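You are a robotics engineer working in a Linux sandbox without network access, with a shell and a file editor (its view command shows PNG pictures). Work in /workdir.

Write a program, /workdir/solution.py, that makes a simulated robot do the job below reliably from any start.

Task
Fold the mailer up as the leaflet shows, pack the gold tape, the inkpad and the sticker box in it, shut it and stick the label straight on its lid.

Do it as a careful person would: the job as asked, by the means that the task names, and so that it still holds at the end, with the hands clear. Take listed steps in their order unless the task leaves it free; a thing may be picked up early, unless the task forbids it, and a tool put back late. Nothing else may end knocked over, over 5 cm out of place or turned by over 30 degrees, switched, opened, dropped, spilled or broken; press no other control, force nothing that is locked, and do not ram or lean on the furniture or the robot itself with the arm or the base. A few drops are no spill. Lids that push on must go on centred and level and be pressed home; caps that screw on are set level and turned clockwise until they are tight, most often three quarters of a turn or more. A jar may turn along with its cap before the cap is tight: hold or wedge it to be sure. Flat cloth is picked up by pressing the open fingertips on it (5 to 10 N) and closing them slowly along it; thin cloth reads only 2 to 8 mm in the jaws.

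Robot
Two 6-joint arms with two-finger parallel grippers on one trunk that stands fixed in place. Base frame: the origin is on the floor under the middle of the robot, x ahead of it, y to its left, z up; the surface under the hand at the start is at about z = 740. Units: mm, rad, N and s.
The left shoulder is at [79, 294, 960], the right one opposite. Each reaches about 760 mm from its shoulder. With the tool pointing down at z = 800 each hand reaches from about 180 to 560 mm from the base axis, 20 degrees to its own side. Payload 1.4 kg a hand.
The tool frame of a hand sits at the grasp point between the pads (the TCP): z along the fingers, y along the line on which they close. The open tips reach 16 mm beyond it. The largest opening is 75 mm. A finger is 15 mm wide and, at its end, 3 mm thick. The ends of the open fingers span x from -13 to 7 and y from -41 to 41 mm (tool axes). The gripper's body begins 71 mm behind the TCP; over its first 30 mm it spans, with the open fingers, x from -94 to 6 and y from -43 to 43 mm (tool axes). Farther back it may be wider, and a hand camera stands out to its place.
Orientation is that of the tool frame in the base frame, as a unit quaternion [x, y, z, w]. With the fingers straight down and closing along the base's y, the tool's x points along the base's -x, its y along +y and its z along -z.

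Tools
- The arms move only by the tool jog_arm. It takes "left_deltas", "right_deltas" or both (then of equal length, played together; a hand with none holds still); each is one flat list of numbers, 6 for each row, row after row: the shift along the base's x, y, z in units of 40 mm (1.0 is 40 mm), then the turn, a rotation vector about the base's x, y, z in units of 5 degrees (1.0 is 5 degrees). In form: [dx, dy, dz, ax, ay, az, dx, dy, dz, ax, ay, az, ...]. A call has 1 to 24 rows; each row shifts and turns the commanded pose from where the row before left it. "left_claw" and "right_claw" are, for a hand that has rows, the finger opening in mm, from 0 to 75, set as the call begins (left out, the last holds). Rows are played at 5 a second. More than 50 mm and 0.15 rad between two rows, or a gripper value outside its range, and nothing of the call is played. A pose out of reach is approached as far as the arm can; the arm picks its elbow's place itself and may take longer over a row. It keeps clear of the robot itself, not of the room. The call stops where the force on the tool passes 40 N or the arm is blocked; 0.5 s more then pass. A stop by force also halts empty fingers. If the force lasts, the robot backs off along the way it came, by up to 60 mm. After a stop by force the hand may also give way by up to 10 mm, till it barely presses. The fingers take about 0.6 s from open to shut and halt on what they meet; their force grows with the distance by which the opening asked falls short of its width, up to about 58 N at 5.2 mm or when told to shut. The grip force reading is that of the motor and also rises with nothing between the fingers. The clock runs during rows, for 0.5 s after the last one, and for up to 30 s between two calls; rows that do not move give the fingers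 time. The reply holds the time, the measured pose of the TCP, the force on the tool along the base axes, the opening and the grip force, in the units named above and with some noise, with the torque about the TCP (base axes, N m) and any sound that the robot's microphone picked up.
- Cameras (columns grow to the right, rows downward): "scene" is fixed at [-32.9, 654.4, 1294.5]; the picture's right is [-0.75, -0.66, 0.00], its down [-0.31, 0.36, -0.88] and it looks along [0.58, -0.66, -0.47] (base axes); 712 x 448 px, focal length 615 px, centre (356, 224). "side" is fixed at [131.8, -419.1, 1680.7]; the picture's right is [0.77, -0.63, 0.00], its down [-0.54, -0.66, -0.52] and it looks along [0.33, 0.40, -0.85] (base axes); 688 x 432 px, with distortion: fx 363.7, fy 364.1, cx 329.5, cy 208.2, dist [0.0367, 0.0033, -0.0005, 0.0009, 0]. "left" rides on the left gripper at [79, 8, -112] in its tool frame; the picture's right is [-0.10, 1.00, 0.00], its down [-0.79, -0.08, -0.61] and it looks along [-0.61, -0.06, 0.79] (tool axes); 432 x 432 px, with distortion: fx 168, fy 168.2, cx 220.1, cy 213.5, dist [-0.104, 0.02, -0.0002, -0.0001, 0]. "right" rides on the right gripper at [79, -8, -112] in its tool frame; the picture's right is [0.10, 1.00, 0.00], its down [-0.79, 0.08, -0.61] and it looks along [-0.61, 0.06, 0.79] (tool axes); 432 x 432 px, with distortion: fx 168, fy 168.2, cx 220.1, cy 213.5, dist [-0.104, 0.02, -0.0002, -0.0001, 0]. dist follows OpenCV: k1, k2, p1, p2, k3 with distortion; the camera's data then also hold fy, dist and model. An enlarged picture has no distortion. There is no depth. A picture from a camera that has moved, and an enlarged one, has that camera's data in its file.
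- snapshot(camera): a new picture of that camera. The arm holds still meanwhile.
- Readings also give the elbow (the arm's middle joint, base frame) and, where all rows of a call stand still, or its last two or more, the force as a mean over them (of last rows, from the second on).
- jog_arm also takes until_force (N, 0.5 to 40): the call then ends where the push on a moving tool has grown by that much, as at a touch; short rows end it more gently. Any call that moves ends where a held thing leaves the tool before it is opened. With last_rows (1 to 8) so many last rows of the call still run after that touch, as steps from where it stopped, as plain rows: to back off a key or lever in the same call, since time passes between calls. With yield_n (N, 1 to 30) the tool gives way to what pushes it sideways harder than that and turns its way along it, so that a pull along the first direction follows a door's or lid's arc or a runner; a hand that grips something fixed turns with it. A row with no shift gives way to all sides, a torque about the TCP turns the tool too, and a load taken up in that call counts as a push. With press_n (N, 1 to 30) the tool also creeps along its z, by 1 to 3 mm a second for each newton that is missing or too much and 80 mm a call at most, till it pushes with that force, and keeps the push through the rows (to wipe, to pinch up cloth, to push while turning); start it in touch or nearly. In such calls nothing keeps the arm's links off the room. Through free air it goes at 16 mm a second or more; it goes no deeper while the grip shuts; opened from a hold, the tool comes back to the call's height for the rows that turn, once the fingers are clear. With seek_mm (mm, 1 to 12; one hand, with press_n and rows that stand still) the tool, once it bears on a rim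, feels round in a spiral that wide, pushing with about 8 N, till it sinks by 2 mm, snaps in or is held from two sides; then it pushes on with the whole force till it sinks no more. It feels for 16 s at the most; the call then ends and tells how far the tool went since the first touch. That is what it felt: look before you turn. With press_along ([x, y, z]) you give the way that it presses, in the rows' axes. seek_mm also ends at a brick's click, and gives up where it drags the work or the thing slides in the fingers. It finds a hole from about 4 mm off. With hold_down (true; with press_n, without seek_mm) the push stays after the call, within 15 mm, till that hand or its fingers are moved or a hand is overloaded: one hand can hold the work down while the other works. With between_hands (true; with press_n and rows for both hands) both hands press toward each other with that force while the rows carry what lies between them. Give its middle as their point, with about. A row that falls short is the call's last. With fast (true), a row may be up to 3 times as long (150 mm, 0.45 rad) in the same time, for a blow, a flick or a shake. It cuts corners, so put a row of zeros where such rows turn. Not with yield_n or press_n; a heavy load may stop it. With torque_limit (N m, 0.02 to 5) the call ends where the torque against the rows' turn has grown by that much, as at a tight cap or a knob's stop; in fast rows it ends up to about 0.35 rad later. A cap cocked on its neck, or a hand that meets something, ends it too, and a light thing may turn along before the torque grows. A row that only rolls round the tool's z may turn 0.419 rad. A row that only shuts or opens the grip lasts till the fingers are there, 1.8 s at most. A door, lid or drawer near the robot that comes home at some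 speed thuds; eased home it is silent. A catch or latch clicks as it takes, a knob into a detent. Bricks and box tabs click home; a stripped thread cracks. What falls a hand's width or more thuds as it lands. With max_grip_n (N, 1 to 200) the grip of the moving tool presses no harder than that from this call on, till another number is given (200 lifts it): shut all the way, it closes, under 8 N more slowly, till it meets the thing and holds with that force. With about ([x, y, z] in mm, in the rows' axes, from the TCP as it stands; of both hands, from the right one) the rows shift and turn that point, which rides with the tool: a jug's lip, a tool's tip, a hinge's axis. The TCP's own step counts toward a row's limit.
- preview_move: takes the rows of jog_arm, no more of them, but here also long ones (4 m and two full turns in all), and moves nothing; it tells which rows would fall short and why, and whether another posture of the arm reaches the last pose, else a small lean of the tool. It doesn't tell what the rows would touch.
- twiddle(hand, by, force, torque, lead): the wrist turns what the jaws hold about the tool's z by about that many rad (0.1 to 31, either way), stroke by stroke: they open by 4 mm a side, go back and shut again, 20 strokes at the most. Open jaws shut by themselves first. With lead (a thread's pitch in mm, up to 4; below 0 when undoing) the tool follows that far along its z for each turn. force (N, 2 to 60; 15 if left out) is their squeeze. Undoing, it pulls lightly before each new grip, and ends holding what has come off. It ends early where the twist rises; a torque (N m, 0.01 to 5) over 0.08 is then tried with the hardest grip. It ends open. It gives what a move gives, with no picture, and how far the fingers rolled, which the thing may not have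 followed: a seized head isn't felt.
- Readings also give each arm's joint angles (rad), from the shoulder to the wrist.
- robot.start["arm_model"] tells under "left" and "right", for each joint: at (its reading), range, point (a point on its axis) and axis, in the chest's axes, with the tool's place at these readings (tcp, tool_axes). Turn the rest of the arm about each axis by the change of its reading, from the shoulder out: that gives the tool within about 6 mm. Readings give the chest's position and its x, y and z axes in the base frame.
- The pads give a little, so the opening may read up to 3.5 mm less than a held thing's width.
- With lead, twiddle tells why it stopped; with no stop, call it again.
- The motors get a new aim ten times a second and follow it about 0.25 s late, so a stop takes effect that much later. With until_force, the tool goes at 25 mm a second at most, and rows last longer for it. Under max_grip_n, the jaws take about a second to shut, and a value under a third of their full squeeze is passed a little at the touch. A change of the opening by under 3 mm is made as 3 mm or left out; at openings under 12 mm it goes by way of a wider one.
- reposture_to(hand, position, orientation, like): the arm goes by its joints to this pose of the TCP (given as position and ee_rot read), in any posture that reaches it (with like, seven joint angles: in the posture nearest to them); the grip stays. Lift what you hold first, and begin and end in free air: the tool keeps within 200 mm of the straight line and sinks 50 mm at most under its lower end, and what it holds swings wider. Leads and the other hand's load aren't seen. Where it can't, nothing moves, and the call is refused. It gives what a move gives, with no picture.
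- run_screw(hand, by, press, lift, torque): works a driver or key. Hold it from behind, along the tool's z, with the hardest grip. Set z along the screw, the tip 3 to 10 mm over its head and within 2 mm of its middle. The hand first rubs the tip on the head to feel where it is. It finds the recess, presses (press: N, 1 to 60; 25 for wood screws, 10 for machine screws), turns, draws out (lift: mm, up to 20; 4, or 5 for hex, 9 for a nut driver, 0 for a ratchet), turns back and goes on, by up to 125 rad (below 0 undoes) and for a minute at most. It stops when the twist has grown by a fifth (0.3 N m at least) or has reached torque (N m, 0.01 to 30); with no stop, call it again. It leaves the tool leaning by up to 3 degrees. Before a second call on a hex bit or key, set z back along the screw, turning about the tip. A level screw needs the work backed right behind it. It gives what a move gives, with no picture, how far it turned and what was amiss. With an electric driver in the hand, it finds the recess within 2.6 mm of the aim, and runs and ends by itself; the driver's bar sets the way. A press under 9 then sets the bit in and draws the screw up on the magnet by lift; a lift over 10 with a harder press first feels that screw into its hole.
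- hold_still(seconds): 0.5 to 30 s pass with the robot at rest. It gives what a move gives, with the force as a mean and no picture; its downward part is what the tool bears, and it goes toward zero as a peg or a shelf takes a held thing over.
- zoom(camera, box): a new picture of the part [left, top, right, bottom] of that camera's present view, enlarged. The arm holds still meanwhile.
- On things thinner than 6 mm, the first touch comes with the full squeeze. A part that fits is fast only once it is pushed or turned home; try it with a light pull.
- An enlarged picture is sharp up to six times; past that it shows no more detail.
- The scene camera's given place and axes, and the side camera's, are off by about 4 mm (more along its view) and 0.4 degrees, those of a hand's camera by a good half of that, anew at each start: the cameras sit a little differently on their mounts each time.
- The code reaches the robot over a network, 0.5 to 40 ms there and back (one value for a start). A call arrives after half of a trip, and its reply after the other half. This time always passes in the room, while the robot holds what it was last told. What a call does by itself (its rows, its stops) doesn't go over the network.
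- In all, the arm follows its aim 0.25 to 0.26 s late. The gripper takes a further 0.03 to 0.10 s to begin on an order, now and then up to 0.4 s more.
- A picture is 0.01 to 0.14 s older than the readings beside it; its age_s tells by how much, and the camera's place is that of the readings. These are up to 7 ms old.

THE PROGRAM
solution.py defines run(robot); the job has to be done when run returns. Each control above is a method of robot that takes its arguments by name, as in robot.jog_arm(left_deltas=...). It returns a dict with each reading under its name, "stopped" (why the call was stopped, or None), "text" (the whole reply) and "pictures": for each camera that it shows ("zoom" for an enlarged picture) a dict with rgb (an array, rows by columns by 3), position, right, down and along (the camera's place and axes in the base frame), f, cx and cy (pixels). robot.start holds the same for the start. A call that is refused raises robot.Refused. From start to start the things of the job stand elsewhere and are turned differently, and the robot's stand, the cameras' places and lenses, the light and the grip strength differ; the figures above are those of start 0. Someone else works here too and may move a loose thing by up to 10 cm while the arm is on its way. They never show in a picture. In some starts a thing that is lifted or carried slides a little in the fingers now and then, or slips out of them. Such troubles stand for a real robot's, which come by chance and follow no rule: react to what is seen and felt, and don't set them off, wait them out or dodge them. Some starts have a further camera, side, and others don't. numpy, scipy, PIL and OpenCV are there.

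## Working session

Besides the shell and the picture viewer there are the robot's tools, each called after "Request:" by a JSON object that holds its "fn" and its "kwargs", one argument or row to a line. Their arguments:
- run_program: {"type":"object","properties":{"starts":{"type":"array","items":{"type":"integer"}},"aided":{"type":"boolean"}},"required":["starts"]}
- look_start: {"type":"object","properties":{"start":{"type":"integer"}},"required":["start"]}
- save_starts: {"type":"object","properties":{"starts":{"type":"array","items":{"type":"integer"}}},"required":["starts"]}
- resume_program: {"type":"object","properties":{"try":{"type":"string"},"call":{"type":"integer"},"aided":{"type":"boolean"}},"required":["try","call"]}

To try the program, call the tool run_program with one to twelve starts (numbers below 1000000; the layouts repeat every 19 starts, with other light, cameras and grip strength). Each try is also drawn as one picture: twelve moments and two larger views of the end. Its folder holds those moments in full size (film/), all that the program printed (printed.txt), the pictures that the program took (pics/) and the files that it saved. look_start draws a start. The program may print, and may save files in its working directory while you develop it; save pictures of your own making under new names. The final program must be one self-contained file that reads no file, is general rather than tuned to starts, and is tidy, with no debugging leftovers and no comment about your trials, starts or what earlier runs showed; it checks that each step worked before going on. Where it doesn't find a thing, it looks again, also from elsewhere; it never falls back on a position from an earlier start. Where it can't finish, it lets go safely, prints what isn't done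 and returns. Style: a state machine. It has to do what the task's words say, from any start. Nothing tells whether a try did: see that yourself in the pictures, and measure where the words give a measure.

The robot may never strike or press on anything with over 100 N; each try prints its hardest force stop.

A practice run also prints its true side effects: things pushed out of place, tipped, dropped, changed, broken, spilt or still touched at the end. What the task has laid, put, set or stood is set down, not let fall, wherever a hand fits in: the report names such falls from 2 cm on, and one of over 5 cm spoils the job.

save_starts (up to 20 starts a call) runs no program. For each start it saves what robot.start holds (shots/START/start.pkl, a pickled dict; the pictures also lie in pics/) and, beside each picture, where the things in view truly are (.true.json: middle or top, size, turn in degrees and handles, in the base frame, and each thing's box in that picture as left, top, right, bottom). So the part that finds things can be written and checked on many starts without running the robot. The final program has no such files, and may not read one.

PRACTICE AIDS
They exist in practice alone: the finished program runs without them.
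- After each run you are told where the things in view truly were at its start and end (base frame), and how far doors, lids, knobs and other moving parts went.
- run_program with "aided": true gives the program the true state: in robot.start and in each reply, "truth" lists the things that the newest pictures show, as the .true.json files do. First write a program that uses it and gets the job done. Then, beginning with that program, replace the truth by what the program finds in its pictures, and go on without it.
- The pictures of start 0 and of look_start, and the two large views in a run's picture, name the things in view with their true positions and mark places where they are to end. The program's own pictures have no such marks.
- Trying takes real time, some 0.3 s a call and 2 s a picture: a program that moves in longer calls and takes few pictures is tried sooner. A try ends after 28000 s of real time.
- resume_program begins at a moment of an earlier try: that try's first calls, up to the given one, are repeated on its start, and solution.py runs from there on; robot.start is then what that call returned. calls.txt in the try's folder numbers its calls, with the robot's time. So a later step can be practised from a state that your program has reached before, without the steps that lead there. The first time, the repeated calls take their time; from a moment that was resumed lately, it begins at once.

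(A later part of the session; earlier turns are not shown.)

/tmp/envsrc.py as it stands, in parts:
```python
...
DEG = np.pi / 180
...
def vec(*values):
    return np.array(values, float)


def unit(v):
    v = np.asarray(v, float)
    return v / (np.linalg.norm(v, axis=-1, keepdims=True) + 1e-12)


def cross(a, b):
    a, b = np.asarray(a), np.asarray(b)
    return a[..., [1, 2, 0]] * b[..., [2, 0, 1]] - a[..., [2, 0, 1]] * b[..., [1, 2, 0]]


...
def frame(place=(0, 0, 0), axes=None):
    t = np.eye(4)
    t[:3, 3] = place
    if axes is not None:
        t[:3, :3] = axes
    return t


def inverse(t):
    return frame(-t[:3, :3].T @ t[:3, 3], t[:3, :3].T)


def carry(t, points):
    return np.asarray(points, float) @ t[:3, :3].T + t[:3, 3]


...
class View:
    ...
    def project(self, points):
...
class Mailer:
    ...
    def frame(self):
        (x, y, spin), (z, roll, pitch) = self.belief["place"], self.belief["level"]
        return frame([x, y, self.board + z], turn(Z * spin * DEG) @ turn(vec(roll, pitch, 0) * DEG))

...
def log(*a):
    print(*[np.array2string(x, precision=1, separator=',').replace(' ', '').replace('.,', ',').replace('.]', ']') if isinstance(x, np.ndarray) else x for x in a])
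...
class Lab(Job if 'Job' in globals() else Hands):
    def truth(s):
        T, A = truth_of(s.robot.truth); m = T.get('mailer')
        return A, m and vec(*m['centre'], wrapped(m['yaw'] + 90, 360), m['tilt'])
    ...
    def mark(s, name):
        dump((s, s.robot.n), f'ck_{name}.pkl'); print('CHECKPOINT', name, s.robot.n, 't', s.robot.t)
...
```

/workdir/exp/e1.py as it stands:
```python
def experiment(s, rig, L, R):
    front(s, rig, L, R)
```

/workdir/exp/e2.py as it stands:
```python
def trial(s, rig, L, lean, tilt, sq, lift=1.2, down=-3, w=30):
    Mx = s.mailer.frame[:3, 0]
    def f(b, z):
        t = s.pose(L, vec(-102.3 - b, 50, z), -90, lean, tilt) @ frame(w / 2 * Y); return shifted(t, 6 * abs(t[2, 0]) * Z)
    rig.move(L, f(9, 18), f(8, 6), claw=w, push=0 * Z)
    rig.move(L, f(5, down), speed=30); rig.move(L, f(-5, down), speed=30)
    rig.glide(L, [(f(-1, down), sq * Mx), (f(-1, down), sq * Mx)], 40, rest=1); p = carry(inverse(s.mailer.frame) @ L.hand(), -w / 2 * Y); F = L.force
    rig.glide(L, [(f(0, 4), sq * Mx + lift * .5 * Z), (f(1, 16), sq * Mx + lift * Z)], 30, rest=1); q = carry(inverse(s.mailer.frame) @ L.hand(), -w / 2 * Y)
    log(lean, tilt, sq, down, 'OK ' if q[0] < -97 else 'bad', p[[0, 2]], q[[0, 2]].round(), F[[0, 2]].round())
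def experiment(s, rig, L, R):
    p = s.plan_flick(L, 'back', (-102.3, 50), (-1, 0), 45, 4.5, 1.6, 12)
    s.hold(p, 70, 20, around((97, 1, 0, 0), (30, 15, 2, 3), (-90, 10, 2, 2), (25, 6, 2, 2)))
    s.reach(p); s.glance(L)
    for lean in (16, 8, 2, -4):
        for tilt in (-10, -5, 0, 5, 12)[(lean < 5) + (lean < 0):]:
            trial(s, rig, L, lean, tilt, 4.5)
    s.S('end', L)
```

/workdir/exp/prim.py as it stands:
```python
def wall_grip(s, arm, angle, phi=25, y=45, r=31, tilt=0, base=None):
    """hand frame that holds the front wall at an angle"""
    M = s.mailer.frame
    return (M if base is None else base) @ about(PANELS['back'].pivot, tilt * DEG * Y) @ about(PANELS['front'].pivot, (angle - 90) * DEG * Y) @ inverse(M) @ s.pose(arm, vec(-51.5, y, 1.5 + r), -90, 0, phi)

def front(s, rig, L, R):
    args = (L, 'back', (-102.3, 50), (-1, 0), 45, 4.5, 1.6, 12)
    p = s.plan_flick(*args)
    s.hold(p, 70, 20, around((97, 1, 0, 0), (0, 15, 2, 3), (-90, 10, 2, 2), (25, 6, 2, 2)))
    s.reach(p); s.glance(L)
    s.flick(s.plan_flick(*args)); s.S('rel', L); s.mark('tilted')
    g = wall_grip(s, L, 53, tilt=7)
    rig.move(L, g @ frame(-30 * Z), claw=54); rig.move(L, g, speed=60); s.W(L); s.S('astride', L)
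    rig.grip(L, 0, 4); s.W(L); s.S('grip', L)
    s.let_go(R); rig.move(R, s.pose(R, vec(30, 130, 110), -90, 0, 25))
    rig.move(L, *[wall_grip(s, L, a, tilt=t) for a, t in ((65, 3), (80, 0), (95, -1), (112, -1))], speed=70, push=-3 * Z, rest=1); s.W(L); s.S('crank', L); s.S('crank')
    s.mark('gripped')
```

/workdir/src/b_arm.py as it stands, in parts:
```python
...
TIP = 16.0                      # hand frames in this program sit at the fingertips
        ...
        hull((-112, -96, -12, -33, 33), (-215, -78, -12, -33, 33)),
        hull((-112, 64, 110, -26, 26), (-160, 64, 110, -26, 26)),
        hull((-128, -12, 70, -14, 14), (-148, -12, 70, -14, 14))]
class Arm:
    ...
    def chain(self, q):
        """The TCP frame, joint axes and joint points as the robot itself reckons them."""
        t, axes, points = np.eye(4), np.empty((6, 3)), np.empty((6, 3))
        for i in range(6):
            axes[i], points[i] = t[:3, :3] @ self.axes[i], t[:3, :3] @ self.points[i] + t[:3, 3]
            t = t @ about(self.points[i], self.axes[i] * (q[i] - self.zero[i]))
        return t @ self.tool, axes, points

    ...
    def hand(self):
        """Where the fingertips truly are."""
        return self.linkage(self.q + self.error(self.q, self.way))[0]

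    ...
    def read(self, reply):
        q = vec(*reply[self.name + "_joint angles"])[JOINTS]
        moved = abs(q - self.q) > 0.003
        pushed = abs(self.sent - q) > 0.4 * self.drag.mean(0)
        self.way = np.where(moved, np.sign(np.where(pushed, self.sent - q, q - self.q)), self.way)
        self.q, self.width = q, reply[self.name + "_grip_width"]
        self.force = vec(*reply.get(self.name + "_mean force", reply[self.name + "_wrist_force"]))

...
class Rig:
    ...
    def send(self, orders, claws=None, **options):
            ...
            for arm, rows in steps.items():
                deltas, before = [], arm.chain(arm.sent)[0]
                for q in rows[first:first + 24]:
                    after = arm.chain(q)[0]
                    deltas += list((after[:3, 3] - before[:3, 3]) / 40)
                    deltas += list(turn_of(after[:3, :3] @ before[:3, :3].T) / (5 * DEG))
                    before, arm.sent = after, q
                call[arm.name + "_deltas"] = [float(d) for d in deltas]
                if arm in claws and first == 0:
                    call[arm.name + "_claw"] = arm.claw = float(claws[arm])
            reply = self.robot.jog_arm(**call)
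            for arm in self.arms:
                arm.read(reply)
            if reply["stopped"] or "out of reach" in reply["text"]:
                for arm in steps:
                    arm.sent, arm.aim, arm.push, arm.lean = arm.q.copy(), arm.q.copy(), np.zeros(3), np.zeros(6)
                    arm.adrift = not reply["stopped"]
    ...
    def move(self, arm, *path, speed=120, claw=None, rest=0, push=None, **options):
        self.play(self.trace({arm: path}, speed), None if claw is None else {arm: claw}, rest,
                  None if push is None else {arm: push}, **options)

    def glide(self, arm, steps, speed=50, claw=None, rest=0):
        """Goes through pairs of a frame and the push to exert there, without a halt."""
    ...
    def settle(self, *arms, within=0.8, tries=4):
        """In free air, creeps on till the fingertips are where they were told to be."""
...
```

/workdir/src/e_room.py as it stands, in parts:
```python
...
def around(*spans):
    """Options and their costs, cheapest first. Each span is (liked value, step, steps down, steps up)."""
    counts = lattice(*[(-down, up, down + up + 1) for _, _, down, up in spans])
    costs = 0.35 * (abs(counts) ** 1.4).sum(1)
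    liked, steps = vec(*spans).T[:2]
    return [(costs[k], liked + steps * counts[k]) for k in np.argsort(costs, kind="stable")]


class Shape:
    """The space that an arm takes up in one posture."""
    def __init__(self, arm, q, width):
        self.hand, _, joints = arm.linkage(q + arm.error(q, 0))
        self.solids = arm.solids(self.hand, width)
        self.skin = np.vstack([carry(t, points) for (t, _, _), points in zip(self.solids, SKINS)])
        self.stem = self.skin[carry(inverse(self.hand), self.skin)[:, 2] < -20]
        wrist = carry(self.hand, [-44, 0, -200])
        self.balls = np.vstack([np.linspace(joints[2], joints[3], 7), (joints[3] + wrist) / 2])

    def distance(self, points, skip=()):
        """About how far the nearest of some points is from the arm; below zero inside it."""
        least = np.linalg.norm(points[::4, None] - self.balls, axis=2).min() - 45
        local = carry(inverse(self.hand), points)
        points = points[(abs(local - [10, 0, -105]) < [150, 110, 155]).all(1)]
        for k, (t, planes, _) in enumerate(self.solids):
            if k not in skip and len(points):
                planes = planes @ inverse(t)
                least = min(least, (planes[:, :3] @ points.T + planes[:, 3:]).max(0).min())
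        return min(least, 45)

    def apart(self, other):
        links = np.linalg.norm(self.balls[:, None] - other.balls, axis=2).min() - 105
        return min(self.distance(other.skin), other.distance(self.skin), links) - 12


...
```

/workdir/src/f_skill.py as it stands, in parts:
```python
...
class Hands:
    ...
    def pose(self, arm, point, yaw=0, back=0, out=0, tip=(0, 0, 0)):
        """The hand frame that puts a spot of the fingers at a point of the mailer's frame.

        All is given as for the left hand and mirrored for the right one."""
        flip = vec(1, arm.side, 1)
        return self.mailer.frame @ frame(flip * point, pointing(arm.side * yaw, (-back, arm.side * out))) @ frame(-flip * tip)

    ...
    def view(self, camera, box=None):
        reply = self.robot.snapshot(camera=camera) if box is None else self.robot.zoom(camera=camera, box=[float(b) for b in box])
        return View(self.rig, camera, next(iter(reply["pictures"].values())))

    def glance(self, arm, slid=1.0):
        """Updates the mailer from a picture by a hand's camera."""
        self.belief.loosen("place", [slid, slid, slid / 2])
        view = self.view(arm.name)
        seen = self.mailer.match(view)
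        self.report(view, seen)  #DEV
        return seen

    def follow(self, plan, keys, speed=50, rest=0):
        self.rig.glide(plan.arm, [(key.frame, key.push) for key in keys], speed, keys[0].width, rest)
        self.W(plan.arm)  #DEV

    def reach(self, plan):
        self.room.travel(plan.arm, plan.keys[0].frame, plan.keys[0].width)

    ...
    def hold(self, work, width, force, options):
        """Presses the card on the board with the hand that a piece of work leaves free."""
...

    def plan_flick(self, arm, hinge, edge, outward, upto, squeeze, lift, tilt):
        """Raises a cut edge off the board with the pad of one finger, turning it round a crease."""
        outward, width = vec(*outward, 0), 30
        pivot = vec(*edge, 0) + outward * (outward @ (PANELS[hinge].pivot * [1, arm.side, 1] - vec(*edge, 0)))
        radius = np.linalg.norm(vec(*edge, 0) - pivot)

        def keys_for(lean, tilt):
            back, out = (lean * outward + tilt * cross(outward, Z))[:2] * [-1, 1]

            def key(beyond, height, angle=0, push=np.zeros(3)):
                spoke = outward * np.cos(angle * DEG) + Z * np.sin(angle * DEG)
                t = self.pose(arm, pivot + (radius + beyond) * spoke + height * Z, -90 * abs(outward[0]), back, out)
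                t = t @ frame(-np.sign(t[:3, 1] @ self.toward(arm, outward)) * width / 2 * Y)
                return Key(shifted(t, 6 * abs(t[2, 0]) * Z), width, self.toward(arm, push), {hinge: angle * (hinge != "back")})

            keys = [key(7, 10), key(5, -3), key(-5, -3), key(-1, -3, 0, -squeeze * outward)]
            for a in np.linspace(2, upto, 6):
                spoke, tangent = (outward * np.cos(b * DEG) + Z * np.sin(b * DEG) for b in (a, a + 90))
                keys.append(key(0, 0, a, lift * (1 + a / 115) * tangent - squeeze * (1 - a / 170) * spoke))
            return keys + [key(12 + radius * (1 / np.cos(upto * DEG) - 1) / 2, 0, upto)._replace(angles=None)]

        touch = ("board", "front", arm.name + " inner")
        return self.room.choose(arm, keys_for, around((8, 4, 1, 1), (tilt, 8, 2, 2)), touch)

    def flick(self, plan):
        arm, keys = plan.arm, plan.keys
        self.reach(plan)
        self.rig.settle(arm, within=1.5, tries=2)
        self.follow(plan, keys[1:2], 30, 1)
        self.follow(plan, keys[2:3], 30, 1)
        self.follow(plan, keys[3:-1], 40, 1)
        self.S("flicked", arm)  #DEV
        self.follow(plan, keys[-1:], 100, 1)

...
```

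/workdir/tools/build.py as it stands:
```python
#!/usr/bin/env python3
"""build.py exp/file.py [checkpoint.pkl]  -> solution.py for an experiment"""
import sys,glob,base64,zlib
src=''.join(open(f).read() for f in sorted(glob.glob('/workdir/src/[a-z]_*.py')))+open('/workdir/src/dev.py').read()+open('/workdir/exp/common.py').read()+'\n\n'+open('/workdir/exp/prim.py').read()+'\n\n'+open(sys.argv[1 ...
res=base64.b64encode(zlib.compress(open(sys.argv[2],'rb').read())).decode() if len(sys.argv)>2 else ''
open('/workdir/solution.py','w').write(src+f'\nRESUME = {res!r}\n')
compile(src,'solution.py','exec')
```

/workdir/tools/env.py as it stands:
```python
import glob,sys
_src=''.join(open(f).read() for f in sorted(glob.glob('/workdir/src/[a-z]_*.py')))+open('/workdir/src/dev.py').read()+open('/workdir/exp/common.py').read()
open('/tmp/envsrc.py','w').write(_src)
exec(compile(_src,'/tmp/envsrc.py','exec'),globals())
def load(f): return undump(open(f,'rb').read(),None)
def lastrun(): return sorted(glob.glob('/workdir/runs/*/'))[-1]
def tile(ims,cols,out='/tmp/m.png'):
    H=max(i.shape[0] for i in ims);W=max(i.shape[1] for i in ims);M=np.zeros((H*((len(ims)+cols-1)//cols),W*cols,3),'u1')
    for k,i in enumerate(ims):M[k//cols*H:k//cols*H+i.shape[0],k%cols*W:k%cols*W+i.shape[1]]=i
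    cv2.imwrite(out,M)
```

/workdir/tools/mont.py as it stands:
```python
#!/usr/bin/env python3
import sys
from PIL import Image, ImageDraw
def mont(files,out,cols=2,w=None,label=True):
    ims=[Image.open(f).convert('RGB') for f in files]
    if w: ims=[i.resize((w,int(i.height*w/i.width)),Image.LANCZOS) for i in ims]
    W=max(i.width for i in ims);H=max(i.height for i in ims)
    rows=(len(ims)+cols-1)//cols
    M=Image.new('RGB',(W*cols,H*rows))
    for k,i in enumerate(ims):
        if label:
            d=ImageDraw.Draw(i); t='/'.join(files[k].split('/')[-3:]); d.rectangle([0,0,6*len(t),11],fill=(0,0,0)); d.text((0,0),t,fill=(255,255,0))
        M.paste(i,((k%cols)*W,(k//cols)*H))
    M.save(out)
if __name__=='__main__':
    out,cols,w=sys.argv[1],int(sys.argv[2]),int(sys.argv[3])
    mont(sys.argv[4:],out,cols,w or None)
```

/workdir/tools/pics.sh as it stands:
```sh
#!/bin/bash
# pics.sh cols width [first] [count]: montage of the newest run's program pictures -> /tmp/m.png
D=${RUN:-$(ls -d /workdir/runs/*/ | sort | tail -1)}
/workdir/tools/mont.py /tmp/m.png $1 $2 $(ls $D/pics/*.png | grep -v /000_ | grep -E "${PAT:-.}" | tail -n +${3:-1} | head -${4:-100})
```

```bash
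cd /workdir; cat > exp/an9.py <<'E'
exec(open('/workdir/tools/env.py').read())
from scipy.optimize import minimize
s,out=load('runs/031_start3/probe.pkl');L,R=s.left,s.right
out=[o for o in out if 'every' in o[3] or 'other arm' in o[3] and 'no clear posture' in o[3]]
y=np.array(['other arm' in o[3] for o in out]);print(len(y),y.sum())
def feats(a,q):
    h,ax,P=a.chain(q);h=h@frame(TIP*Z);w=carry(h,[-44,0,-182.3]);u=unit(P[3]-P[2]);n=cross(u,ax[2])
    return np.array([h[:3,3],h[:3,0],h[:3,1],h[:3,2],w,ax[4],P[3],ax[3],P[2],n])
def balls(F,p):
    o,x,yy,z,w,a5,p3,a4,p2,n=F.transpose(1,0,2)
    B=[(w+p[0]*a5,p[1]),(w+p[2]*z,p[3]),(p3+p[4]*a4,p[5]),(p3-p[4]*a4,p[5]),((p3+w+p[0]*a5)/2,p[6])]+[(p3+(p2-p3)*k+n*(p[7]+k*p[8]),p[9]) for k in (.15,.3,.45,.6,.8)]
    B+=[(o+p[10]*x+p[11]*z,p[12]),(o-44*x+p[13]*z,p[14])]
    B+=[(o+(-44+sx*p[15])*x+sy*p[16]*yy+p[17]*z,p[18]) for sx in(-1,0,1) for sy in (-1,0,1)]
    B+=[(o+xx*x+sy*p[19]*yy+zz*z,r) for sy in(-1,1) for xx,zz,r in((0,-5,p[20]),(-8,-25,p[21]),(-10,-55,p[22]),(-40,-55,p[22]))]
    return np.stack([b for b,_ in B],1),np.array([r for _,r in B])
p0=vec(60,35,5,35,10,35,30,0,30,33,87,-130,25,-140,35,30,30,-92,20,27,8,15,18)
FL=np.array([feats(L,o[0]) for o in out])
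for name,k in(('measured',1),('sent',2)):
    FR=np.array([feats(R,o[k]) for o in out])
    def d(p):
        A,r=balls(FL,p);B,_=balls(FR,p);D=(np.linalg.norm(A[:,:,None]-B[:,None],axis=3)-r[:,None]-r).reshape(len(A),-1);return D.min(1)
    f=lambda p:np.logaddexp(0,np.where(y,1,-1)*d(p)/2).sum()+(((p-p0)/12)**2).sum()
    p=minimize(f,p0,method='L-BFGS-B',options=dict(eps=.05,maxiter=40)).x;D=d(p)
    print(name,round(f(p0)),round(f(p)),p.round(),np.sort(D[y])[-6:],np.sort(D[~y])[:6])
E
time python3 exp/an9.py
```

```text
643 134
measured 947 329 [  71.   38.   -2.   51.   -0.    6.   30.  -19.   18.   35.   78. -128.   10. -144.   43.   42.   47. -101.    8.   23.   -3.    4.    2.] [18.7 19.4 20.3 24.7 30.9 33.2] [-22.7 -15.7 -14.  -13.7 -12.6 -11.6]
sent 627 201 [  67.   45.    2.   47.    8.   33.   30.    6.   33.   31.   71. -138.    2. -141.   43.   47.   32. -109.   14.   25.    4.    4.   13.] [14.4 15.8 17.1 18.1 24.6 25.1] [-16.5 -11.7 -10.4  -9.8  -8.8  -7.8]
real	2m6.719s
user	1m55.491s
sys	0m16.999s
```

```bash
cd /workdir; python3 - <<'E'
s=open('src/e_room.py').read()
s=s.replace("self.hand, _, joints = arm.linkage","self.hand, axes, joints = arm.linkage")
s=s.replace('''        wrist = carry(self.hand, [-44, 0, -200])
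        self.balls = np.vstack([np.linspace(joints[2], joints[3], 7), (joints[3] + wrist) / 2])
''','''        wrist = carry(self.hand, [-44, 0, -182])
        elbow = joints[2] + 45 * cross(unit(joints[3] - joints[2]), axes[2])
        self.balls = np.vstack([np.linspace(elbow, joints[3], 7), wrist + np.outer([0, 35, 70], axes[4])])
''')
s=s.replace("axis=2).min() - 45","axis=2).min() - 42").replace(".min() - 105",".min() - 84")
open('src/e_room.py','w').write(s)
E
cat > exp/an9.py <<'E'
exec(open('/workdir/tools/env.py').read())
s,out=load('runs/031_start3/probe.pkl');L,R=s.left,s.right
out=[o for o in out if 'every' in o[3] or 'other arm' in o[3] and 'no clear posture' in o[3]]
y=np.array(['other arm' in o[3] for o in out])
h,ax,P=L.chain(L.q);print(cross(unit(P[3]-P[2]),ax[2]))
for nominal in (0,1):
    if nominal: s.belief.mean[:]=0
    D=np.array([Shape(L,o[0],30).apart(Shape(R,o[2],50)) for o in out])
    print(np.sort(D[y])[-12:].round(),np.percentile(D[~y],[1,5,10,25,50]).round())
E
python3 exp/an9.py
```

```text
[0.2 0.  1. ]
[-2. -1. -1. -1. -1.  0.  3.  3.  4.  5. 11. 14.] [-29. -24. -18.  -6.   8.]
[-6. -4. -3. -1. -1.  0.  2.  2.  3.  5.  6. 11.] [-33. -27. -22.  -8.   5.]
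```

```bash
cd /workdir; sed -i 's/hull((-112, 64, 110, -26, 26), (-160, 64, 110, -26, 26))/hull((-106, 64, 104, -24, 24), (-150, 64, 104, -24, 24))/' src/b_arm.py
python3 - <<'E'
s=open('exp/e2.py').read()
s=s.replace("(97, 1, 0, 0), (30, 15, 2, 3)","(97, 1, 0, 0), (55, 15, 2, 3)").replace("(16, 8, 2, -4)","(24, 16, 8, 2)").replace("(-10, -5, 0, 5, 12)[(lean < 5) + (lean < 0):]","(-10, 0, 6, 14)[(lean < 5):]")
s=s.replace("    log(lean","    rig.move(L, f(9, 20), f(-12, 22), f(-12, -1), f(-12, 18), push=0 * Z)\n    log(lean")
open('exp/e2.py','w').write(s)
E
tools/build.py exp/e2.py runs/027_start3/ck_cal.pkl
```

```text
(no output)
```

Request:
{"fn": "resume_program", "kwargs": {
  "try": "027_start3",
  "call": 11,
  "aided": true
}}

```text
start 3: the program ran to its end; ended at 149 s after 98 calls; force stops 0; side effects: swap box back is still touched; swap box lid is still touched; picture: runs/032_start3/film.png
truly, at the start (base frame, mm): mailer middle [411.0, 23.0, 753.0], turned -89.0 degrees; gold tape middle [512.0, 368.0, 760.0], turned -58.0 degrees; mailer inside top [415.0, 23.0, 755.0], turned -89.0 degrees; inkpad middle [635.0, 299.0, 760.0], turned -61.0 degrees; sticker box middle [556.0, 181.0, 760.0], turned 89.0 degrees; label middle [520.0, -266.0, 827.0], turned -89.0 degrees; mailer right front ear middle [337.0, -88.0, 753.0], turned to -0.0 degrees (shut 90.0, open 0.0); mailer front wall middle [334.0, 21.0, 753.0], turned to 0.0 degrees (shut 90.0, open 0.0); mailer right outer wall middle [413.0, -94.0, 753.0], turned to 0.0 degrees (shut 90.0, open 0.0); mailer right wall top middle [413.0, -123.0, 753.0], turned to -0.0 degrees (shut 90.0, open 0.0); mailer right inner wall middle [414.0, -151.0, 753.0], turned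 to -0.0 degrees (shut 90.0, open 0.0); mailer left front ear middle [334.0, 131.0, 753.0], turned to -0.0 degrees (shut 90.0, open 0.0); mailer right back ear middle [488.0, -86.0, 753.0], turned to 0.0 degrees (shut 90.0, open 0.0); mailer back wall middle [488.0, 24.0, 753.0], turned to -0.0 degrees (shut 90.0, open 0.0); blue project board middle [484.0, 24.0, 746.0], turned -89.0 degrees; mailer left outer wall middle [409.0, 139.0, 753.0], turned to 0.0 degrees (shut 90.0, open 0.0)
truly, at the end (base frame, mm): mailer middle [413.0, 23.0, 754.0], turned -89.0 degrees; gold tape middle [512.0, 368.0, 760.0], turned -58.0 degrees; mailer inside top [417.0, 23.0, 755.0], turned -89.0 degrees; inkpad middle [635.0, 299.0, 760.0], turned -61.0 degrees; sticker box middle [556.0, 181.0, 760.0], turned 89.0 degrees; label middle [520.0, -266.0, 827.0], turned -89.0 degrees; mailer right back ear middle [490.0, -86.0, 754.0], turned to 0.1 degrees (shut 90.0, open 0.0); mailer front wall middle [336.0, 22.0, 754.0], turned to -0.1 degrees (shut 90.0, open 0.0); mailer left front ear middle [336.0, 132.0, 754.0], turned to 0.0 degrees (shut 90.0, open 0.0); mailer back wall middle [490.0, 24.0, 753.0], turned to 0.0 degrees (shut 90.0, open 0.0); mailer right lid wing middle [567.0, -73.0, 754.0], turned to 0.1 degrees (shut 90.0, open 0.0); blue project board middle [484.0, 24.0, 746.0], turned -89.0 degrees; mailer lid middle [565.0, 24.0, 753.0], turned to 0.0 degrees (shut 90.0, open 0.0); mailer left outer wall middle [412.0, 139.0, 754.0], turned to 0.6 degrees (shut 90.0, open 0.0); mailer right outer wall middle [414.0, -94.0, 754.0], turned to 0.9 degrees (shut 90.0, open 0.0); mailer left wall top middle [411.0, 168.0, 754.0], turned to -0.0 degrees (shut 90.0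, open 0.0)
truly, parts that move: mailer right front ear turns from 90 (shut) to 0 (open) degrees: -0 at the start, -0 to -0 on the way, -0 at the end; mailer front wall turns from 90 (shut) to 0 (open) degrees: 0 at the start, -0.1 to 1.4 on the way, -0.1 at the end; mailer right outer wall turns from 90 (shut) to 0 (open) degrees: 0 at the start, 0 to 1 on the way, 0.9 at the end; mailer right wall top turns from 90 (shut) to 0 (open) degrees: -0 at the start, -0 to -0 on the way, -0 at the end; mailer right inner wall turns from 90 (shut) to 0 (open) degrees: -0 at the start, -0 to -0 on the way, -0 at the end; mailer left front ear turns from 90 (shut) to 0 (open) degrees: -0 at the start, -0 to -0 on the way, 0 at the end; mailer right back ear turns from 90 (shut) to 0 (open) degrees: 0 at the start, 0 to 0.1 on the way, 0.1 at the end; mailer back wall turns from 90 (shut) to 0 (open) degrees: -0 at the start, -0 to 5 on the way, 0 at the end
plan l [8,12] room 6 table 3
plan r [97,55,-90,25] room 12 table 1
     r [93.9,-55.5,3.1] miss [-3.1,-0.5,-1] F [-2,-0,19] w 70.0
#18 saw left (135, 152)  err [0.1,0.2,-0]
24 -10 4.5 -3 bad [-102,3.4] [-91,25] [-2,1]
24 0 4.5 -3 bad [-101.6,3.4] [-86,26] [-2,0]
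24 6 4.5 -3 OK  [-99.3,2.7] [-99,17] [-4,4]
24 14 4.5 -3 bad [-110.2,-5.7] [-83,34] [-4,-1]
16 -10 4.5 -3 OK  [-98.9,4] [-99,17] [-2,3]
16 0 4.5 -3 OK  [-100.1,2.5] [-99,16] [-2,2]
16 6 4.5 -3 OK  [-99.9,2.6] [-99,17] [-2,0]
16 14 4.5 -3 bad [-99.3,4.1] [-82,31] [-2,1]
8 -10 4.5 -3 OK  [-97.9,4] [-99,15] [-1,1]
8 0 4.5 -3 OK  [-98.1,1.4] [-98,15] [-1,3]
8 6 4.5 -3 OK  [-99.4,1.8] [-97,16] [-2,2]
8 14 4.5 -3 bad [-109.2,1.2] [-77,28] [-4,4]
2 0 4.5 -3 bad [-98.7,2.5] [-81,23] [-2,2]
2 6 4.5 -3 bad [-98.5,2.5] [-79,24] [-1,4]
2 14 4.5 -3 bad [-77.3,6.6] [-73,25] [1,0]
#109 end  [413,23,754,1,0]
```

```bash
cd /workdir
python3 - <<'E'
s=open('src/f_skill.py').read()
s=s.replace("keys = [key(7, 10), key(5, -3), key(-5, -3), key(-1, -3, 0, -squeeze * outward)]","keys = [key(4, 7), key(3.5, -1.5), key(-2, -1.5, 0, -2 * Z - 1.5 * outward),\n                    key(-2, -1.5, 0, -3 * Z - squeeze * outward)]")
s=s.replace("around((8, 4, 1, 1), (tilt, 8, 2, 2))","around((12, 4, 1, 1), (0, 4, 1, 1))").replace("upto, squeeze, lift, tilt):","upto, squeeze, lift):")
s=s.replace('''        self.rig.settle(arm, within=1.5, tries=2)
        self.follow(plan, keys[1:2], 30, 1)
        self.follow(plan, keys[2:3], 30, 1)
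        self.follow(plan, keys[3:-1], 40, 1)''','''        self.rig.settle(arm, within=1.2, tries=3)
        self.follow(plan, keys[1:2], 20)
        self.follow(plan, keys[2:4] + keys[3:4], 15)
        self.follow(plan, keys[4:5], 10)
        self.follow(plan, keys[5:-1], 45, 1)''')
open('src/f_skill.py','w').write(s)
s=open('exp/prim.py').read()
s=s.replace("45, 4.5, 1.6, 12)","45, 5.5, 1.6)").replace("(97, 1, 0, 0), (0, 15, 2, 3)","(97, 1, 0, 0), (15, 15, 2, 3)")
open('exp/prim.py','w').write(s)
E
tools/build.py exp/e1.py runs/027_start3/ck_cal.pkl && tools/dry.py 3
```

```text
plan l [12,0] room 7 table 1
plan r [97,30,-90,37] room 9 other arm 6
plan l [12,0] room 7 table 1
dry done 33 s; cpu 1
```

Request:
{"fn": "resume_program", "kwargs": {
  "try": "027_start3",
  "call": 11,
  "aided": true
}}

```text
start 3: the program ran to its end; ended at 50 s after 29 calls; force stops 0; side effects: none; picture: runs/033_start3/film.png
truly, at the start (base frame, mm): mailer middle [411.0, 23.0, 753.0], turned -89.0 degrees; gold tape middle [512.0, 368.0, 760.0], turned -58.0 degrees; mailer inside top [415.0, 23.0, 755.0], turned -89.0 degrees; inkpad middle [635.0, 299.0, 760.0], turned -61.0 degrees; sticker box middle [556.0, 181.0, 760.0], turned 89.0 degrees; label middle [520.0, -266.0, 827.0], turned -89.0 degrees; mailer right front ear middle [337.0, -88.0, 753.0], turned to -0.0 degrees (shut 90.0, open 0.0); mailer front wall middle [334.0, 21.0, 753.0], turned to 0.0 degrees (shut 90.0, open 0.0); mailer right outer wall middle [413.0, -94.0, 753.0], turned to 0.0 degrees (shut 90.0, open 0.0); mailer right wall top middle [413.0, -123.0, 753.0], turned to -0.0 degrees (shut 90.0, open 0.0); mailer right inner wall middle [414.0, -151.0, 753.0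], turned to -0.0 degrees (shut 90.0, open 0.0); mailer left front ear middle [334.0, 131.0, 753.0], turned to -0.0 degrees (shut 90.0, open 0.0); mailer right back ear middle [488.0, -86.0, 753.0], turned to 0.0 degrees (shut 90.0, open 0.0); mailer back wall middle [488.0, 24.0, 753.0], turned to -0.0 degrees (shut 90.0, open 0.0); blue project board middle [484.0, 24.0, 746.0], turned -89.0 degrees; mailer left outer wall middle [409.0, 139.0, 753.0], turned to 0.0 degrees (shut 90.0, open 0.0)
truly, at the end (base frame, mm): mailer middle [411.0, 23.0, 753.0], turned -89.0 degrees; gold tape middle [512.0, 368.0, 760.0], turned -58.0 degrees; mailer inside top [415.0, 23.0, 755.0], turned -89.0 degrees; inkpad middle [635.0, 299.0, 760.0], turned -61.0 degrees; sticker box middle [556.0, 181.0, 760.0], turned 89.0 degrees; label middle [520.0, -266.0, 827.0], turned -89.0 degrees; mailer left front ear middle [334.0, 131.0, 754.0], turned to -0.0 degrees (shut 90.0, open 0.0); mailer left outer wall middle [410.0, 139.0, 754.0], turned to 0.3 degrees (shut 90.0, open 0.0); mailer front wall middle [334.0, 22.0, 754.0], turned to 0.3 degrees (shut 90.0, open 0.0); mailer left wall top middle [409.0, 168.0, 754.0], turned to -0.0 degrees (shut 90.0, open 0.0); mailer right wall top middle [413.0, -123.0, 754.0], turned to -0.0 degrees (shut 90.0, open 0.0); mailer right outer wall middle [413.0, -94.0, 754.0], turned to 0.2 degrees (shut 90.0, open 0.0); mailer right inner wall middle [414.0, -151.0, 754.0], turned to -0.0 degrees (shut 90.0, open 0.0); mailer left inner wall middle [409.0, 196.0, 754.0], turned to -0.0 degrees (shut 90.0, open 0.0); mailer left back ear middle [485.0, 133.0, 754.0], turned to 0.0 degrees (shut 90.0, open 0.0); blue project board middle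 [484.0, 24.0, 746.0], turned -89.0 degrees
truly, parts that move: mailer right front ear turns from 90 (shut) to 0 (open) degrees: -0 at the start, -0 to -0 on the way, -0 at the end; mailer front wall turns from 90 (shut) to 0 (open) degrees: 0 at the start, 0 to 0.3 on the way, 0.3 at the end; mailer right outer wall turns from 90 (shut) to 0 (open) degrees: 0 at the start, 0 to 0.2 on the way, 0.2 at the end; mailer right wall top turns from 90 (shut) to 0 (open) degrees: -0 at the start, -0 to -0 on the way, -0 at the end; mailer right inner wall turns from 90 (shut) to 0 (open) degrees: -0 at the start, -0 to -0 on the way, -0 at the end; mailer left front ear turns from 90 (shut) to 0 (open) degrees: -0 at the start, -0 to -0 on the way, -0 at the end; mailer right back ear turns from 90 (shut) to 0 (open) degrees: 0 at the start, 0 to 0 on the way, 0 at the end; mailer back wall turns from 90 (shut) to 0 (open) degrees: -0 at the start, -0 to 1 on the way, 0.1 at the end
plan l [12,0] room 7 table 1
plan r [97,30,-90,37] room 9 other arm 6
     r [93.5,-32.2,3.2] miss [-3.5,-2.2,-1.9] F [-1,-2,18] w 70.0
#18 saw left (126, 128)  err [-0.1,-0.2,-0.1]
plan l [12,0] room 7 table 3
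     l [-94,49.4,3.5] miss [-2.8,-0.6,1.9] F [-1,-1,7] w 30.2
     l [-84.9,51.3,3.8] miss [0.7,1.3,2.2] F [-6,2,5] w 30.8
     l [-83.7,51.7,8.3] miss [3.8,1.7,-0.2] F [-4,1,-2] w 30.8
     l [-21.4,43.5,116] miss [21.2,-6.5,4.1] F [-3,2,-1] w 30.4
#27 flicked  [411,23,754,1,0]
     l [-70,51,144.1] miss [3.6,1,1.2] F [2,-2,0] w 30.4
#29 rel  [411,23,754,1,0]
CHECKPOINT tilted 29 t 37.2
     l [-67.9,47.2,37.7] miss [-1.7,2.2,-3.2] F [-3,2,2] w 54.2
#32 astride  [411,23,754,1,0]
     l [-66.1,45.9,38.9] miss [0.1,0.9,-2] F [-2,1,1] w 0.0
#34 grip  [411,23,754,1,0]
     l [-40,50.6,21.2] miss [0.3,5.6,-7.4] F [-4,2,0] w 0.0
#39 crank  [411,23,753,1,0]
#40 crank  [411,23,753,1,0]
CHECKPOINT gripped 40 t 50.5
```

```bash
cd /workdir; cat > exp/e2.py <<'E'
def experiment(s, rig, L, R):
    p = s.plan_flick(L, 'back', (-102.3, 50), (-1, 0), 45, 4.5, 1.6)
    s.hold(p, 70, 20, around((97, 1, 0, 0), (45, 15, 2, 3), (-90, 10, 2, 2), (25, 6, 2, 2)))
    s.reach(p); s.glance(L); s.mark('held')
    Mx = s.mailer.frame[:3, 0]; w = 30
    def f(b, z): return s.pose(L, vec(-102.3 - b, 50, z), -90, 10, 0) @ frame(w / 2 * Y)
    def say(tag, pic):
        if pic:
            v = s.fixed['scene']; u = v.project(carry(s.mailer.frame, [-102, 50, 6])); s.view('scene', np.r_[u - [24, 16], u + [24, 16]])
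        s.view('left'); A, _ = s.truth()
        log(tag, carry(inverse(s.mailer.frame) @ L.hand(), -w / 2 * Y), 'card %.1f' % ((A.get('back', 0) * 154 + A.get('front', 0) * 51 + A.get('lid', 0) * 205) * DEG), L.force.round())
    for sq in (3, 6):
        rig.move(L, f(9, 18), f(4, 6), claw=w, push=0 * Z); rig.settle(L)
        rig.move(L, f(3.5, -1.5), speed=20); say('down', sq == 3)
        rig.glide(L, [(f(-2, -1.5), 1.5 * Mx - 2 * Z)] + [(f(-2, -1.5), sq * Mx - 2 * Z)] * 2, 15); say('sq', 1)
        for z in (1, 4, 4, 8, 8, 12, 16, 16):
            rig.glide(L, [(f(-2, z), sq * Mx + z * .06 * Z)] * 2, 30); say(z, z in (1, 12))
        rig.move(L, f(9, 20), f(-12, 22), f(-12, -1), f(-12, 18), push=0 * Z)
E
tools/build.py exp/e2.py runs/027_start3/ck_cal.pkl
```

```text
(no output)
```

Request:
{"fn": "resume_program", "kwargs": {
  "try": "027_start3",
  "call": 11,
  "aided": true
}}

```text
start 3: the program ran to its end; ended at 56 s after 64 calls; force stops 0; side effects: swap box front is still touched; swap box back is still touched; swap box lid is still touched; picture: runs/034_start3/film.png
truly, at the start (base frame, mm): mailer middle [411.0, 23.0, 753.0], turned -89.0 degrees; gold tape middle [512.0, 368.0, 760.0], turned -58.0 degrees; mailer inside top [415.0, 23.0, 755.0], turned -89.0 degrees; inkpad middle [635.0, 299.0, 760.0], turned -61.0 degrees; sticker box middle [556.0, 181.0, 760.0], turned 89.0 degrees; label middle [520.0, -266.0, 827.0], turned -89.0 degrees; mailer right front ear middle [337.0, -88.0, 753.0], turned to -0.0 degrees (shut 90.0, open 0.0); mailer front wall middle [334.0, 21.0, 753.0], turned to 0.0 degrees (shut 90.0, open 0.0); mailer right outer wall middle [413.0, -94.0, 753.0], turned to 0.0 degrees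 (shut 90.0, open 0.0); mailer right wall top middle [413.0, -123.0, 753.0], turned to -0.0 degrees (shut 90.0, open 0.0); mailer right inner wall middle [414.0, -151.0, 753.0], turned to -0.0 degrees (shut 90.0, open 0.0); mailer left front ear middle [334.0, 131.0, 753.0], turned to -0.0 degrees (shut 90.0, open 0.0); mailer right back ear middle [488.0, -86.0, 753.0], turned to 0.0 degrees (shut 90.0, open 0.0); mailer back wall middle [488.0, 24.0, 753.0], turned to -0.0 degrees (shut 90.0, open 0.0); blue project board middle [484.0, 24.0, 746.0], turned -89.0 degrees; mailer left outer wall middle [409.0, 139.0, 753.0], turned to 0.0 degrees (shut 90.0, open 0.0)
truly, at the end (base frame, mm): mailer middle [412.0, 23.0, 757.0], turned -89.0 degrees; gold tape middle [512.0, 368.0, 760.0], turned -58.0 degrees; mailer inside top [416.0, 23.0, 758.0], turned -89.0 degrees; inkpad middle [635.0, 299.0, 760.0], turned -61.0 degrees; sticker box middle [556.0, 181.0, 760.0], turned 89.0 degrees; label middle [520.0, -266.0, 827.0], turned -89.0 degrees; mailer back wall middle [489.0, 24.0, 753.0], turned to 4.2 degrees (shut 90.0, open 0.0); blue project board middle [484.0, 24.0, 746.0], turned -89.0 degrees; mailer front wall middle [335.0, 22.0, 763.0], turned to 1.4 degrees (shut 90.0, open 0.0); mailer left front ear middle [335.0, 132.0, 763.0], turned to -0.0 degrees (shut 90.0, open 0.0); mailer lid middle [564.0, 25.0, 753.0], turned to 0.0 degrees (shut 90.0, open 0.0); mailer right back ear middle [489.0, -86.0, 753.0], turned to 0.0 degrees (shut 90.0, open 0.0); mailer right lid wing middle [566.0, -73.0, 753.0], turned to 0.0 degrees (shut 90.0, open 0.0); mailer left outer wall middle [410.0, 139.0, 758.0], turned to 0.9 degrees (shut 90.0, open 0.0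); mailer right outer wall middle [413.0, -94.0, 758.0], turned to 1.1 degrees (shut 90.0, open 0.0); mailer left wall top middle [410.0, 168.0, 758.0], turned to -0.0 degrees (shut 90.0, open 0.0)
truly, parts that move: mailer right front ear turns from 90 (shut) to 0 (open) degrees: -0 at the start, -0 to -0 on the way, -0 at the end; mailer front wall turns from 90 (shut) to 0 (open) degrees: 0 at the start, 0 to 1.4 on the way, 1.4 at the end; mailer right outer wall turns from 90 (shut) to 0 (open) degrees: 0 at the start, 0 to 1.1 on the way, 1.1 at the end; mailer right wall top turns from 90 (shut) to 0 (open) degrees: -0 at the start, -0 to -0 on the way, -0 at the end; mailer right inner wall turns from 90 (shut) to 0 (open) degrees: -0 at the start, -0 to -0 on the way, -0 at the end; mailer left front ear turns from 90 (shut) to 0 (open) degrees: -0 at the start, -0 to -0 on the way, -0 at the end; mailer right back ear turns from 90 (shut) to 0 (open) degrees: 0 at the start, 0 to 0 on the way, 0 at the end; mailer back wall turns from 90 (shut) to 0 (open) degrees: -0 at the start, -0 to 5.1 on the way, 4.2 at the end
plan l [12,0] room 7 table 1
plan r [97,30,-90,37] room 10 other arm 6
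     r [92.9,-32.1,3.3] miss [-4.1,-2.1,-1.8] F [0,-1,19] w 70.0
#17 saw left (124, 128)  err [0.1,-0.3,-0.1]
CHECKPOINT held 17 t 23.1
down [-107.5,50.8,0.2] card 0.0 [-2,-1,7]
sq [-100.6,51.8,0.2] card 0.0 [-4,3,4]
1 [-99.6,52,1.7] card 0.0 [-3,-0,-1]
4 [-99.4,51.7,2.1] card 0.3 [-3,1,-2]
4 [-99.4,51.7,2.1] card 0.3 [-3,0,-2]
8 [-99.8,52.3,4.6] card 3.0 [-2,-1,-2]
8 [-99.7,52.1,4.9] card 3.0 [-3,0,-2]
12 [-99.7,52,9.6] card 7.5 [-2,1,-1]
16 [-99,51.9,14.4] card 12.0 [-2,-0,-3]
16 [-98.9,51.8,14.7] card 12.6 [-3,1,-3]
down [-108.3,51.4,0.2] card 1.0 [-1,-1,6]
sq [-99.3,51.8,0.6] card 0.9 [-5,2,3]
1 [-98.2,52.1,2.2] card 0.9 [-6,0,-2]
4 [-98.5,52.5,2.2] card 1.2 [-5,0,-2]
4 [-98.3,52.7,2.3] card 1.2 [-5,0,-2]
8 [-98,52.7,6] card 4.9 [-4,1,-3]
8 [-98.3,53.1,6] card 4.9 [-5,-0,-2]
12 [-98.1,52.8,9.7] card 8.1 [-6,1,-2]
16 [-97.7,52.9,15.4] card 14.3 [-4,1,-2]
16 [-98,53.3,15.4] card 14.6 [-5,1,-2]
```

```bash
cd /workdir; ls runs/034_start3/pics | head -8; PAT=zoom tools/pics.sh 4 330
```

```text
014_right.json
014_right.png
022_left.json
022_left.png
029_zoom.json
029_zoom.png
030_left.json
030_left.png
```

View /tmp/m.png

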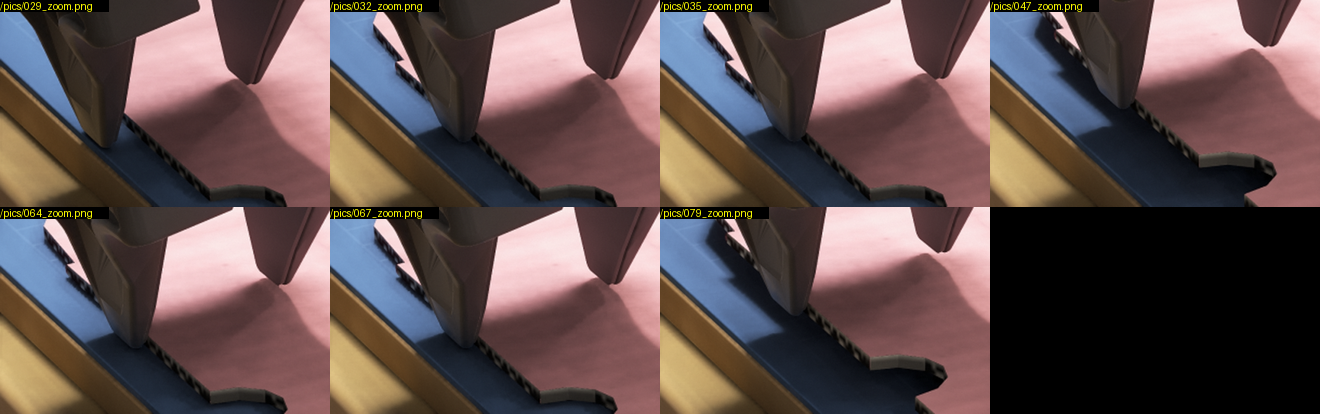

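```bash
cd /workdir; sed -i 's/if arm in claws and first == 0:/if claws.get(arm, arm.claw) != arm.claw:/' src/b_arm.py; tools/build.py exp/e1.py runs/027_start3/ck_cal.pkl
```

```text
(no output)
```

Request:
{"fn": "resume_program", "kwargs": {
  "try": "027_start3",
  "call": 11,
  "aided": true
}}

```text
start 3: the program ran to its end; ended at 49 s after 28 calls; force stops 0; side effects: none; picture: runs/035_start3/film.png
truly, at the start (base frame, mm): mailer middle [411.0, 23.0, 753.0], turned -89.0 degrees; gold tape middle [512.0, 368.0, 760.0], turned -58.0 degrees; mailer inside top [415.0, 23.0, 755.0], turned -89.0 degrees; inkpad middle [635.0, 299.0, 760.0], turned -61.0 degrees; sticker box middle [556.0, 181.0, 760.0], turned 89.0 degrees; label middle [520.0, -266.0, 827.0], turned -89.0 degrees; mailer right front ear middle [337.0, -88.0, 753.0], turned to -0.0 degrees (shut 90.0, open 0.0); mailer front wall middle [334.0, 21.0, 753.0], turned to 0.0 degrees (shut 90.0, open 0.0); mailer right outer wall middle [413.0, -94.0, 753.0], turned to 0.0 degrees (shut 90.0, open 0.0); mailer right wall top middle [413.0, -123.0, 753.0], turned to -0.0 degrees (shut 90.0, open 0.0); mailer right inner wall middle [414.0, -151.0, 753.0], turned to -0.0 degrees (shut 90.0, open 0.0); mailer left front ear middle [334.0, 131.0, 753.0], turned to -0.0 degrees (shut 90.0, open 0.0); mailer right back ear middle [488.0, -86.0, 753.0], turned to 0.0 degrees (shut 90.0, open 0.0); mailer back wall middle [488.0, 24.0, 753.0], turned to -0.0 degrees (shut 90.0, open 0.0); blue project board middle [484.0, 24.0, 746.0], turned -89.0 degrees; mailer left outer wall middle [409.0, 139.0, 753.0], turned to 0.0 degrees (shut 90.0, open 0.0)
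truly, at the end (base frame, mm): mailer middle [411.0, 23.0, 753.0], turned -89.0 degrees; gold tape middle [512.0, 368.0, 760.0], turned -58.0 degrees; mailer inside top [415.0, 23.0, 755.0], turned -89.0 degrees; inkpad middle [635.0, 299.0, 760.0], turned -61.0 degrees; sticker box middle [556.0, 181.0, 760.0], turned 89.0 degrees; label middle [520.0, -266.0, 827.0], turned -89.0 degrees; mailer left front ear middle [334.0, 132.0, 754.0], turned to -0.0 degrees (shut 90.0, open 0.0); mailer front wall middle [334.0, 22.0, 754.0], turned to 0.6 degrees (shut 90.0, open 0.0); mailer left outer wall middle [410.0, 139.0, 754.0], turned to 0.3 degrees (shut 90.0, open 0.0); mailer left wall top middle [410.0, 168.0, 754.0], turned to -0.0 degrees (shut 90.0, open 0.0); mailer right wall top middle [413.0, -122.0, 754.0], turned to -0.0 degrees (shut 90.0, open 0.0); mailer right outer wall middle [412.0, -94.0, 754.0], turned to 0.3 degrees (shut 90.0, open 0.0); mailer right inner wall middle [413.0, -150.0, 754.0], turned to -0.0 degrees (shut 90.0, open 0.0); mailer left inner wall middle [409.0, 196.0, 754.0], turned to -0.0 degrees (shut 90.0, open 0.0); mailer left back ear middle [486.0, 133.0, 754.0], turned to 0.0 degrees (shut 90.0, open 0.0); mailer right back ear middle [488.0, -86.0, 754.0], turned to 0.0 degrees (shut 90.0, open 0.0)
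truly, parts that move: mailer right front ear turns from 90 (shut) to 0 (open) degrees: -0 at the start, -0 to -0 on the way, -0 at the end; mailer front wall turns from 90 (shut) to 0 (open) degrees: 0 at the start, 0 to 0.6 on the way, 0.6 at the end; mailer right outer wall turns from 90 (shut) to 0 (open) degrees: 0 at the start, 0 to 0.3 on the way, 0.3 at the end; mailer right wall top turns from 90 (shut) to 0 (open) degrees: -0 at the start, -0 to -0 on the way, -0 at the end; mailer right inner wall turns from 90 (shut) to 0 (open) degrees: -0 at the start, -0 to -0 on the way, -0 at the end; mailer left front ear turns from 90 (shut) to 0 (open) degrees: -0 at the start, -0 to -0 on the way, -0 at the end; mailer right back ear turns from 90 (shut) to 0 (open) degrees: 0 at the start, 0 to 0 on the way, 0 at the end; mailer back wall turns from 90 (shut) to 0 (open) degrees: -0 at the start, -0 to 2.2 on the way, 2.2 at the end
plan l [12,0] room 7 table 1
plan r [97,30,-90,37] room 9 other arm 6
     r [94.3,-31.9,3.5] miss [-2.7,-1.9,-1.6] F [2,-0,19] w 70.0
#17 saw left (126, 130)  err [0.1,-0.3,-0.1]
plan l [12,0] room 7 table 3
     l [-94.2,51.7,3.3] miss [-3.1,1.7,1.6] F [-1,0,8] w 30.2
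     l [-85.3,53.1,3.9] miss [0.3,3.1,2.2] F [-7,2,5] w 30.8
     l [-83.9,53.1,8.4] miss [3.7,3.1,-0.1] F [-2,2,-3] w 30.8
     l [-21.7,44.3,115.9] miss [20.8,-5.7,4] F [-3,1,-0] w 30.4
#26 flicked  [411,23,755,1,2]
     l [-71.6,51.5,142.7] miss [2,1.5,-0.2] F [2,-2,0] w 30.4
#28 rel  [411,23,755,1,2]
CHECKPOINT tilted 28 t 36.3
     l [-67.9,46.9,38.7] miss [-1.7,1.9,-2.2] F [-1,1,2] w 54.2
#31 astride  [411,23,755,1,2]
     l [-67.5,46.6,38.9] miss [-1.3,1.6,-2] F [-2,1,1] w 0.0
#33 grip  [411,23,755,1,2]
     l [-41.4,50.7,21] miss [-1,5.7,-7.7] F [-3,1,0] w 0.0
#38 crank  [411,23,753,1,0]
#39 crank  [411,23,753,1,0]
CHECKPOINT gripped 39 t 49.4
```

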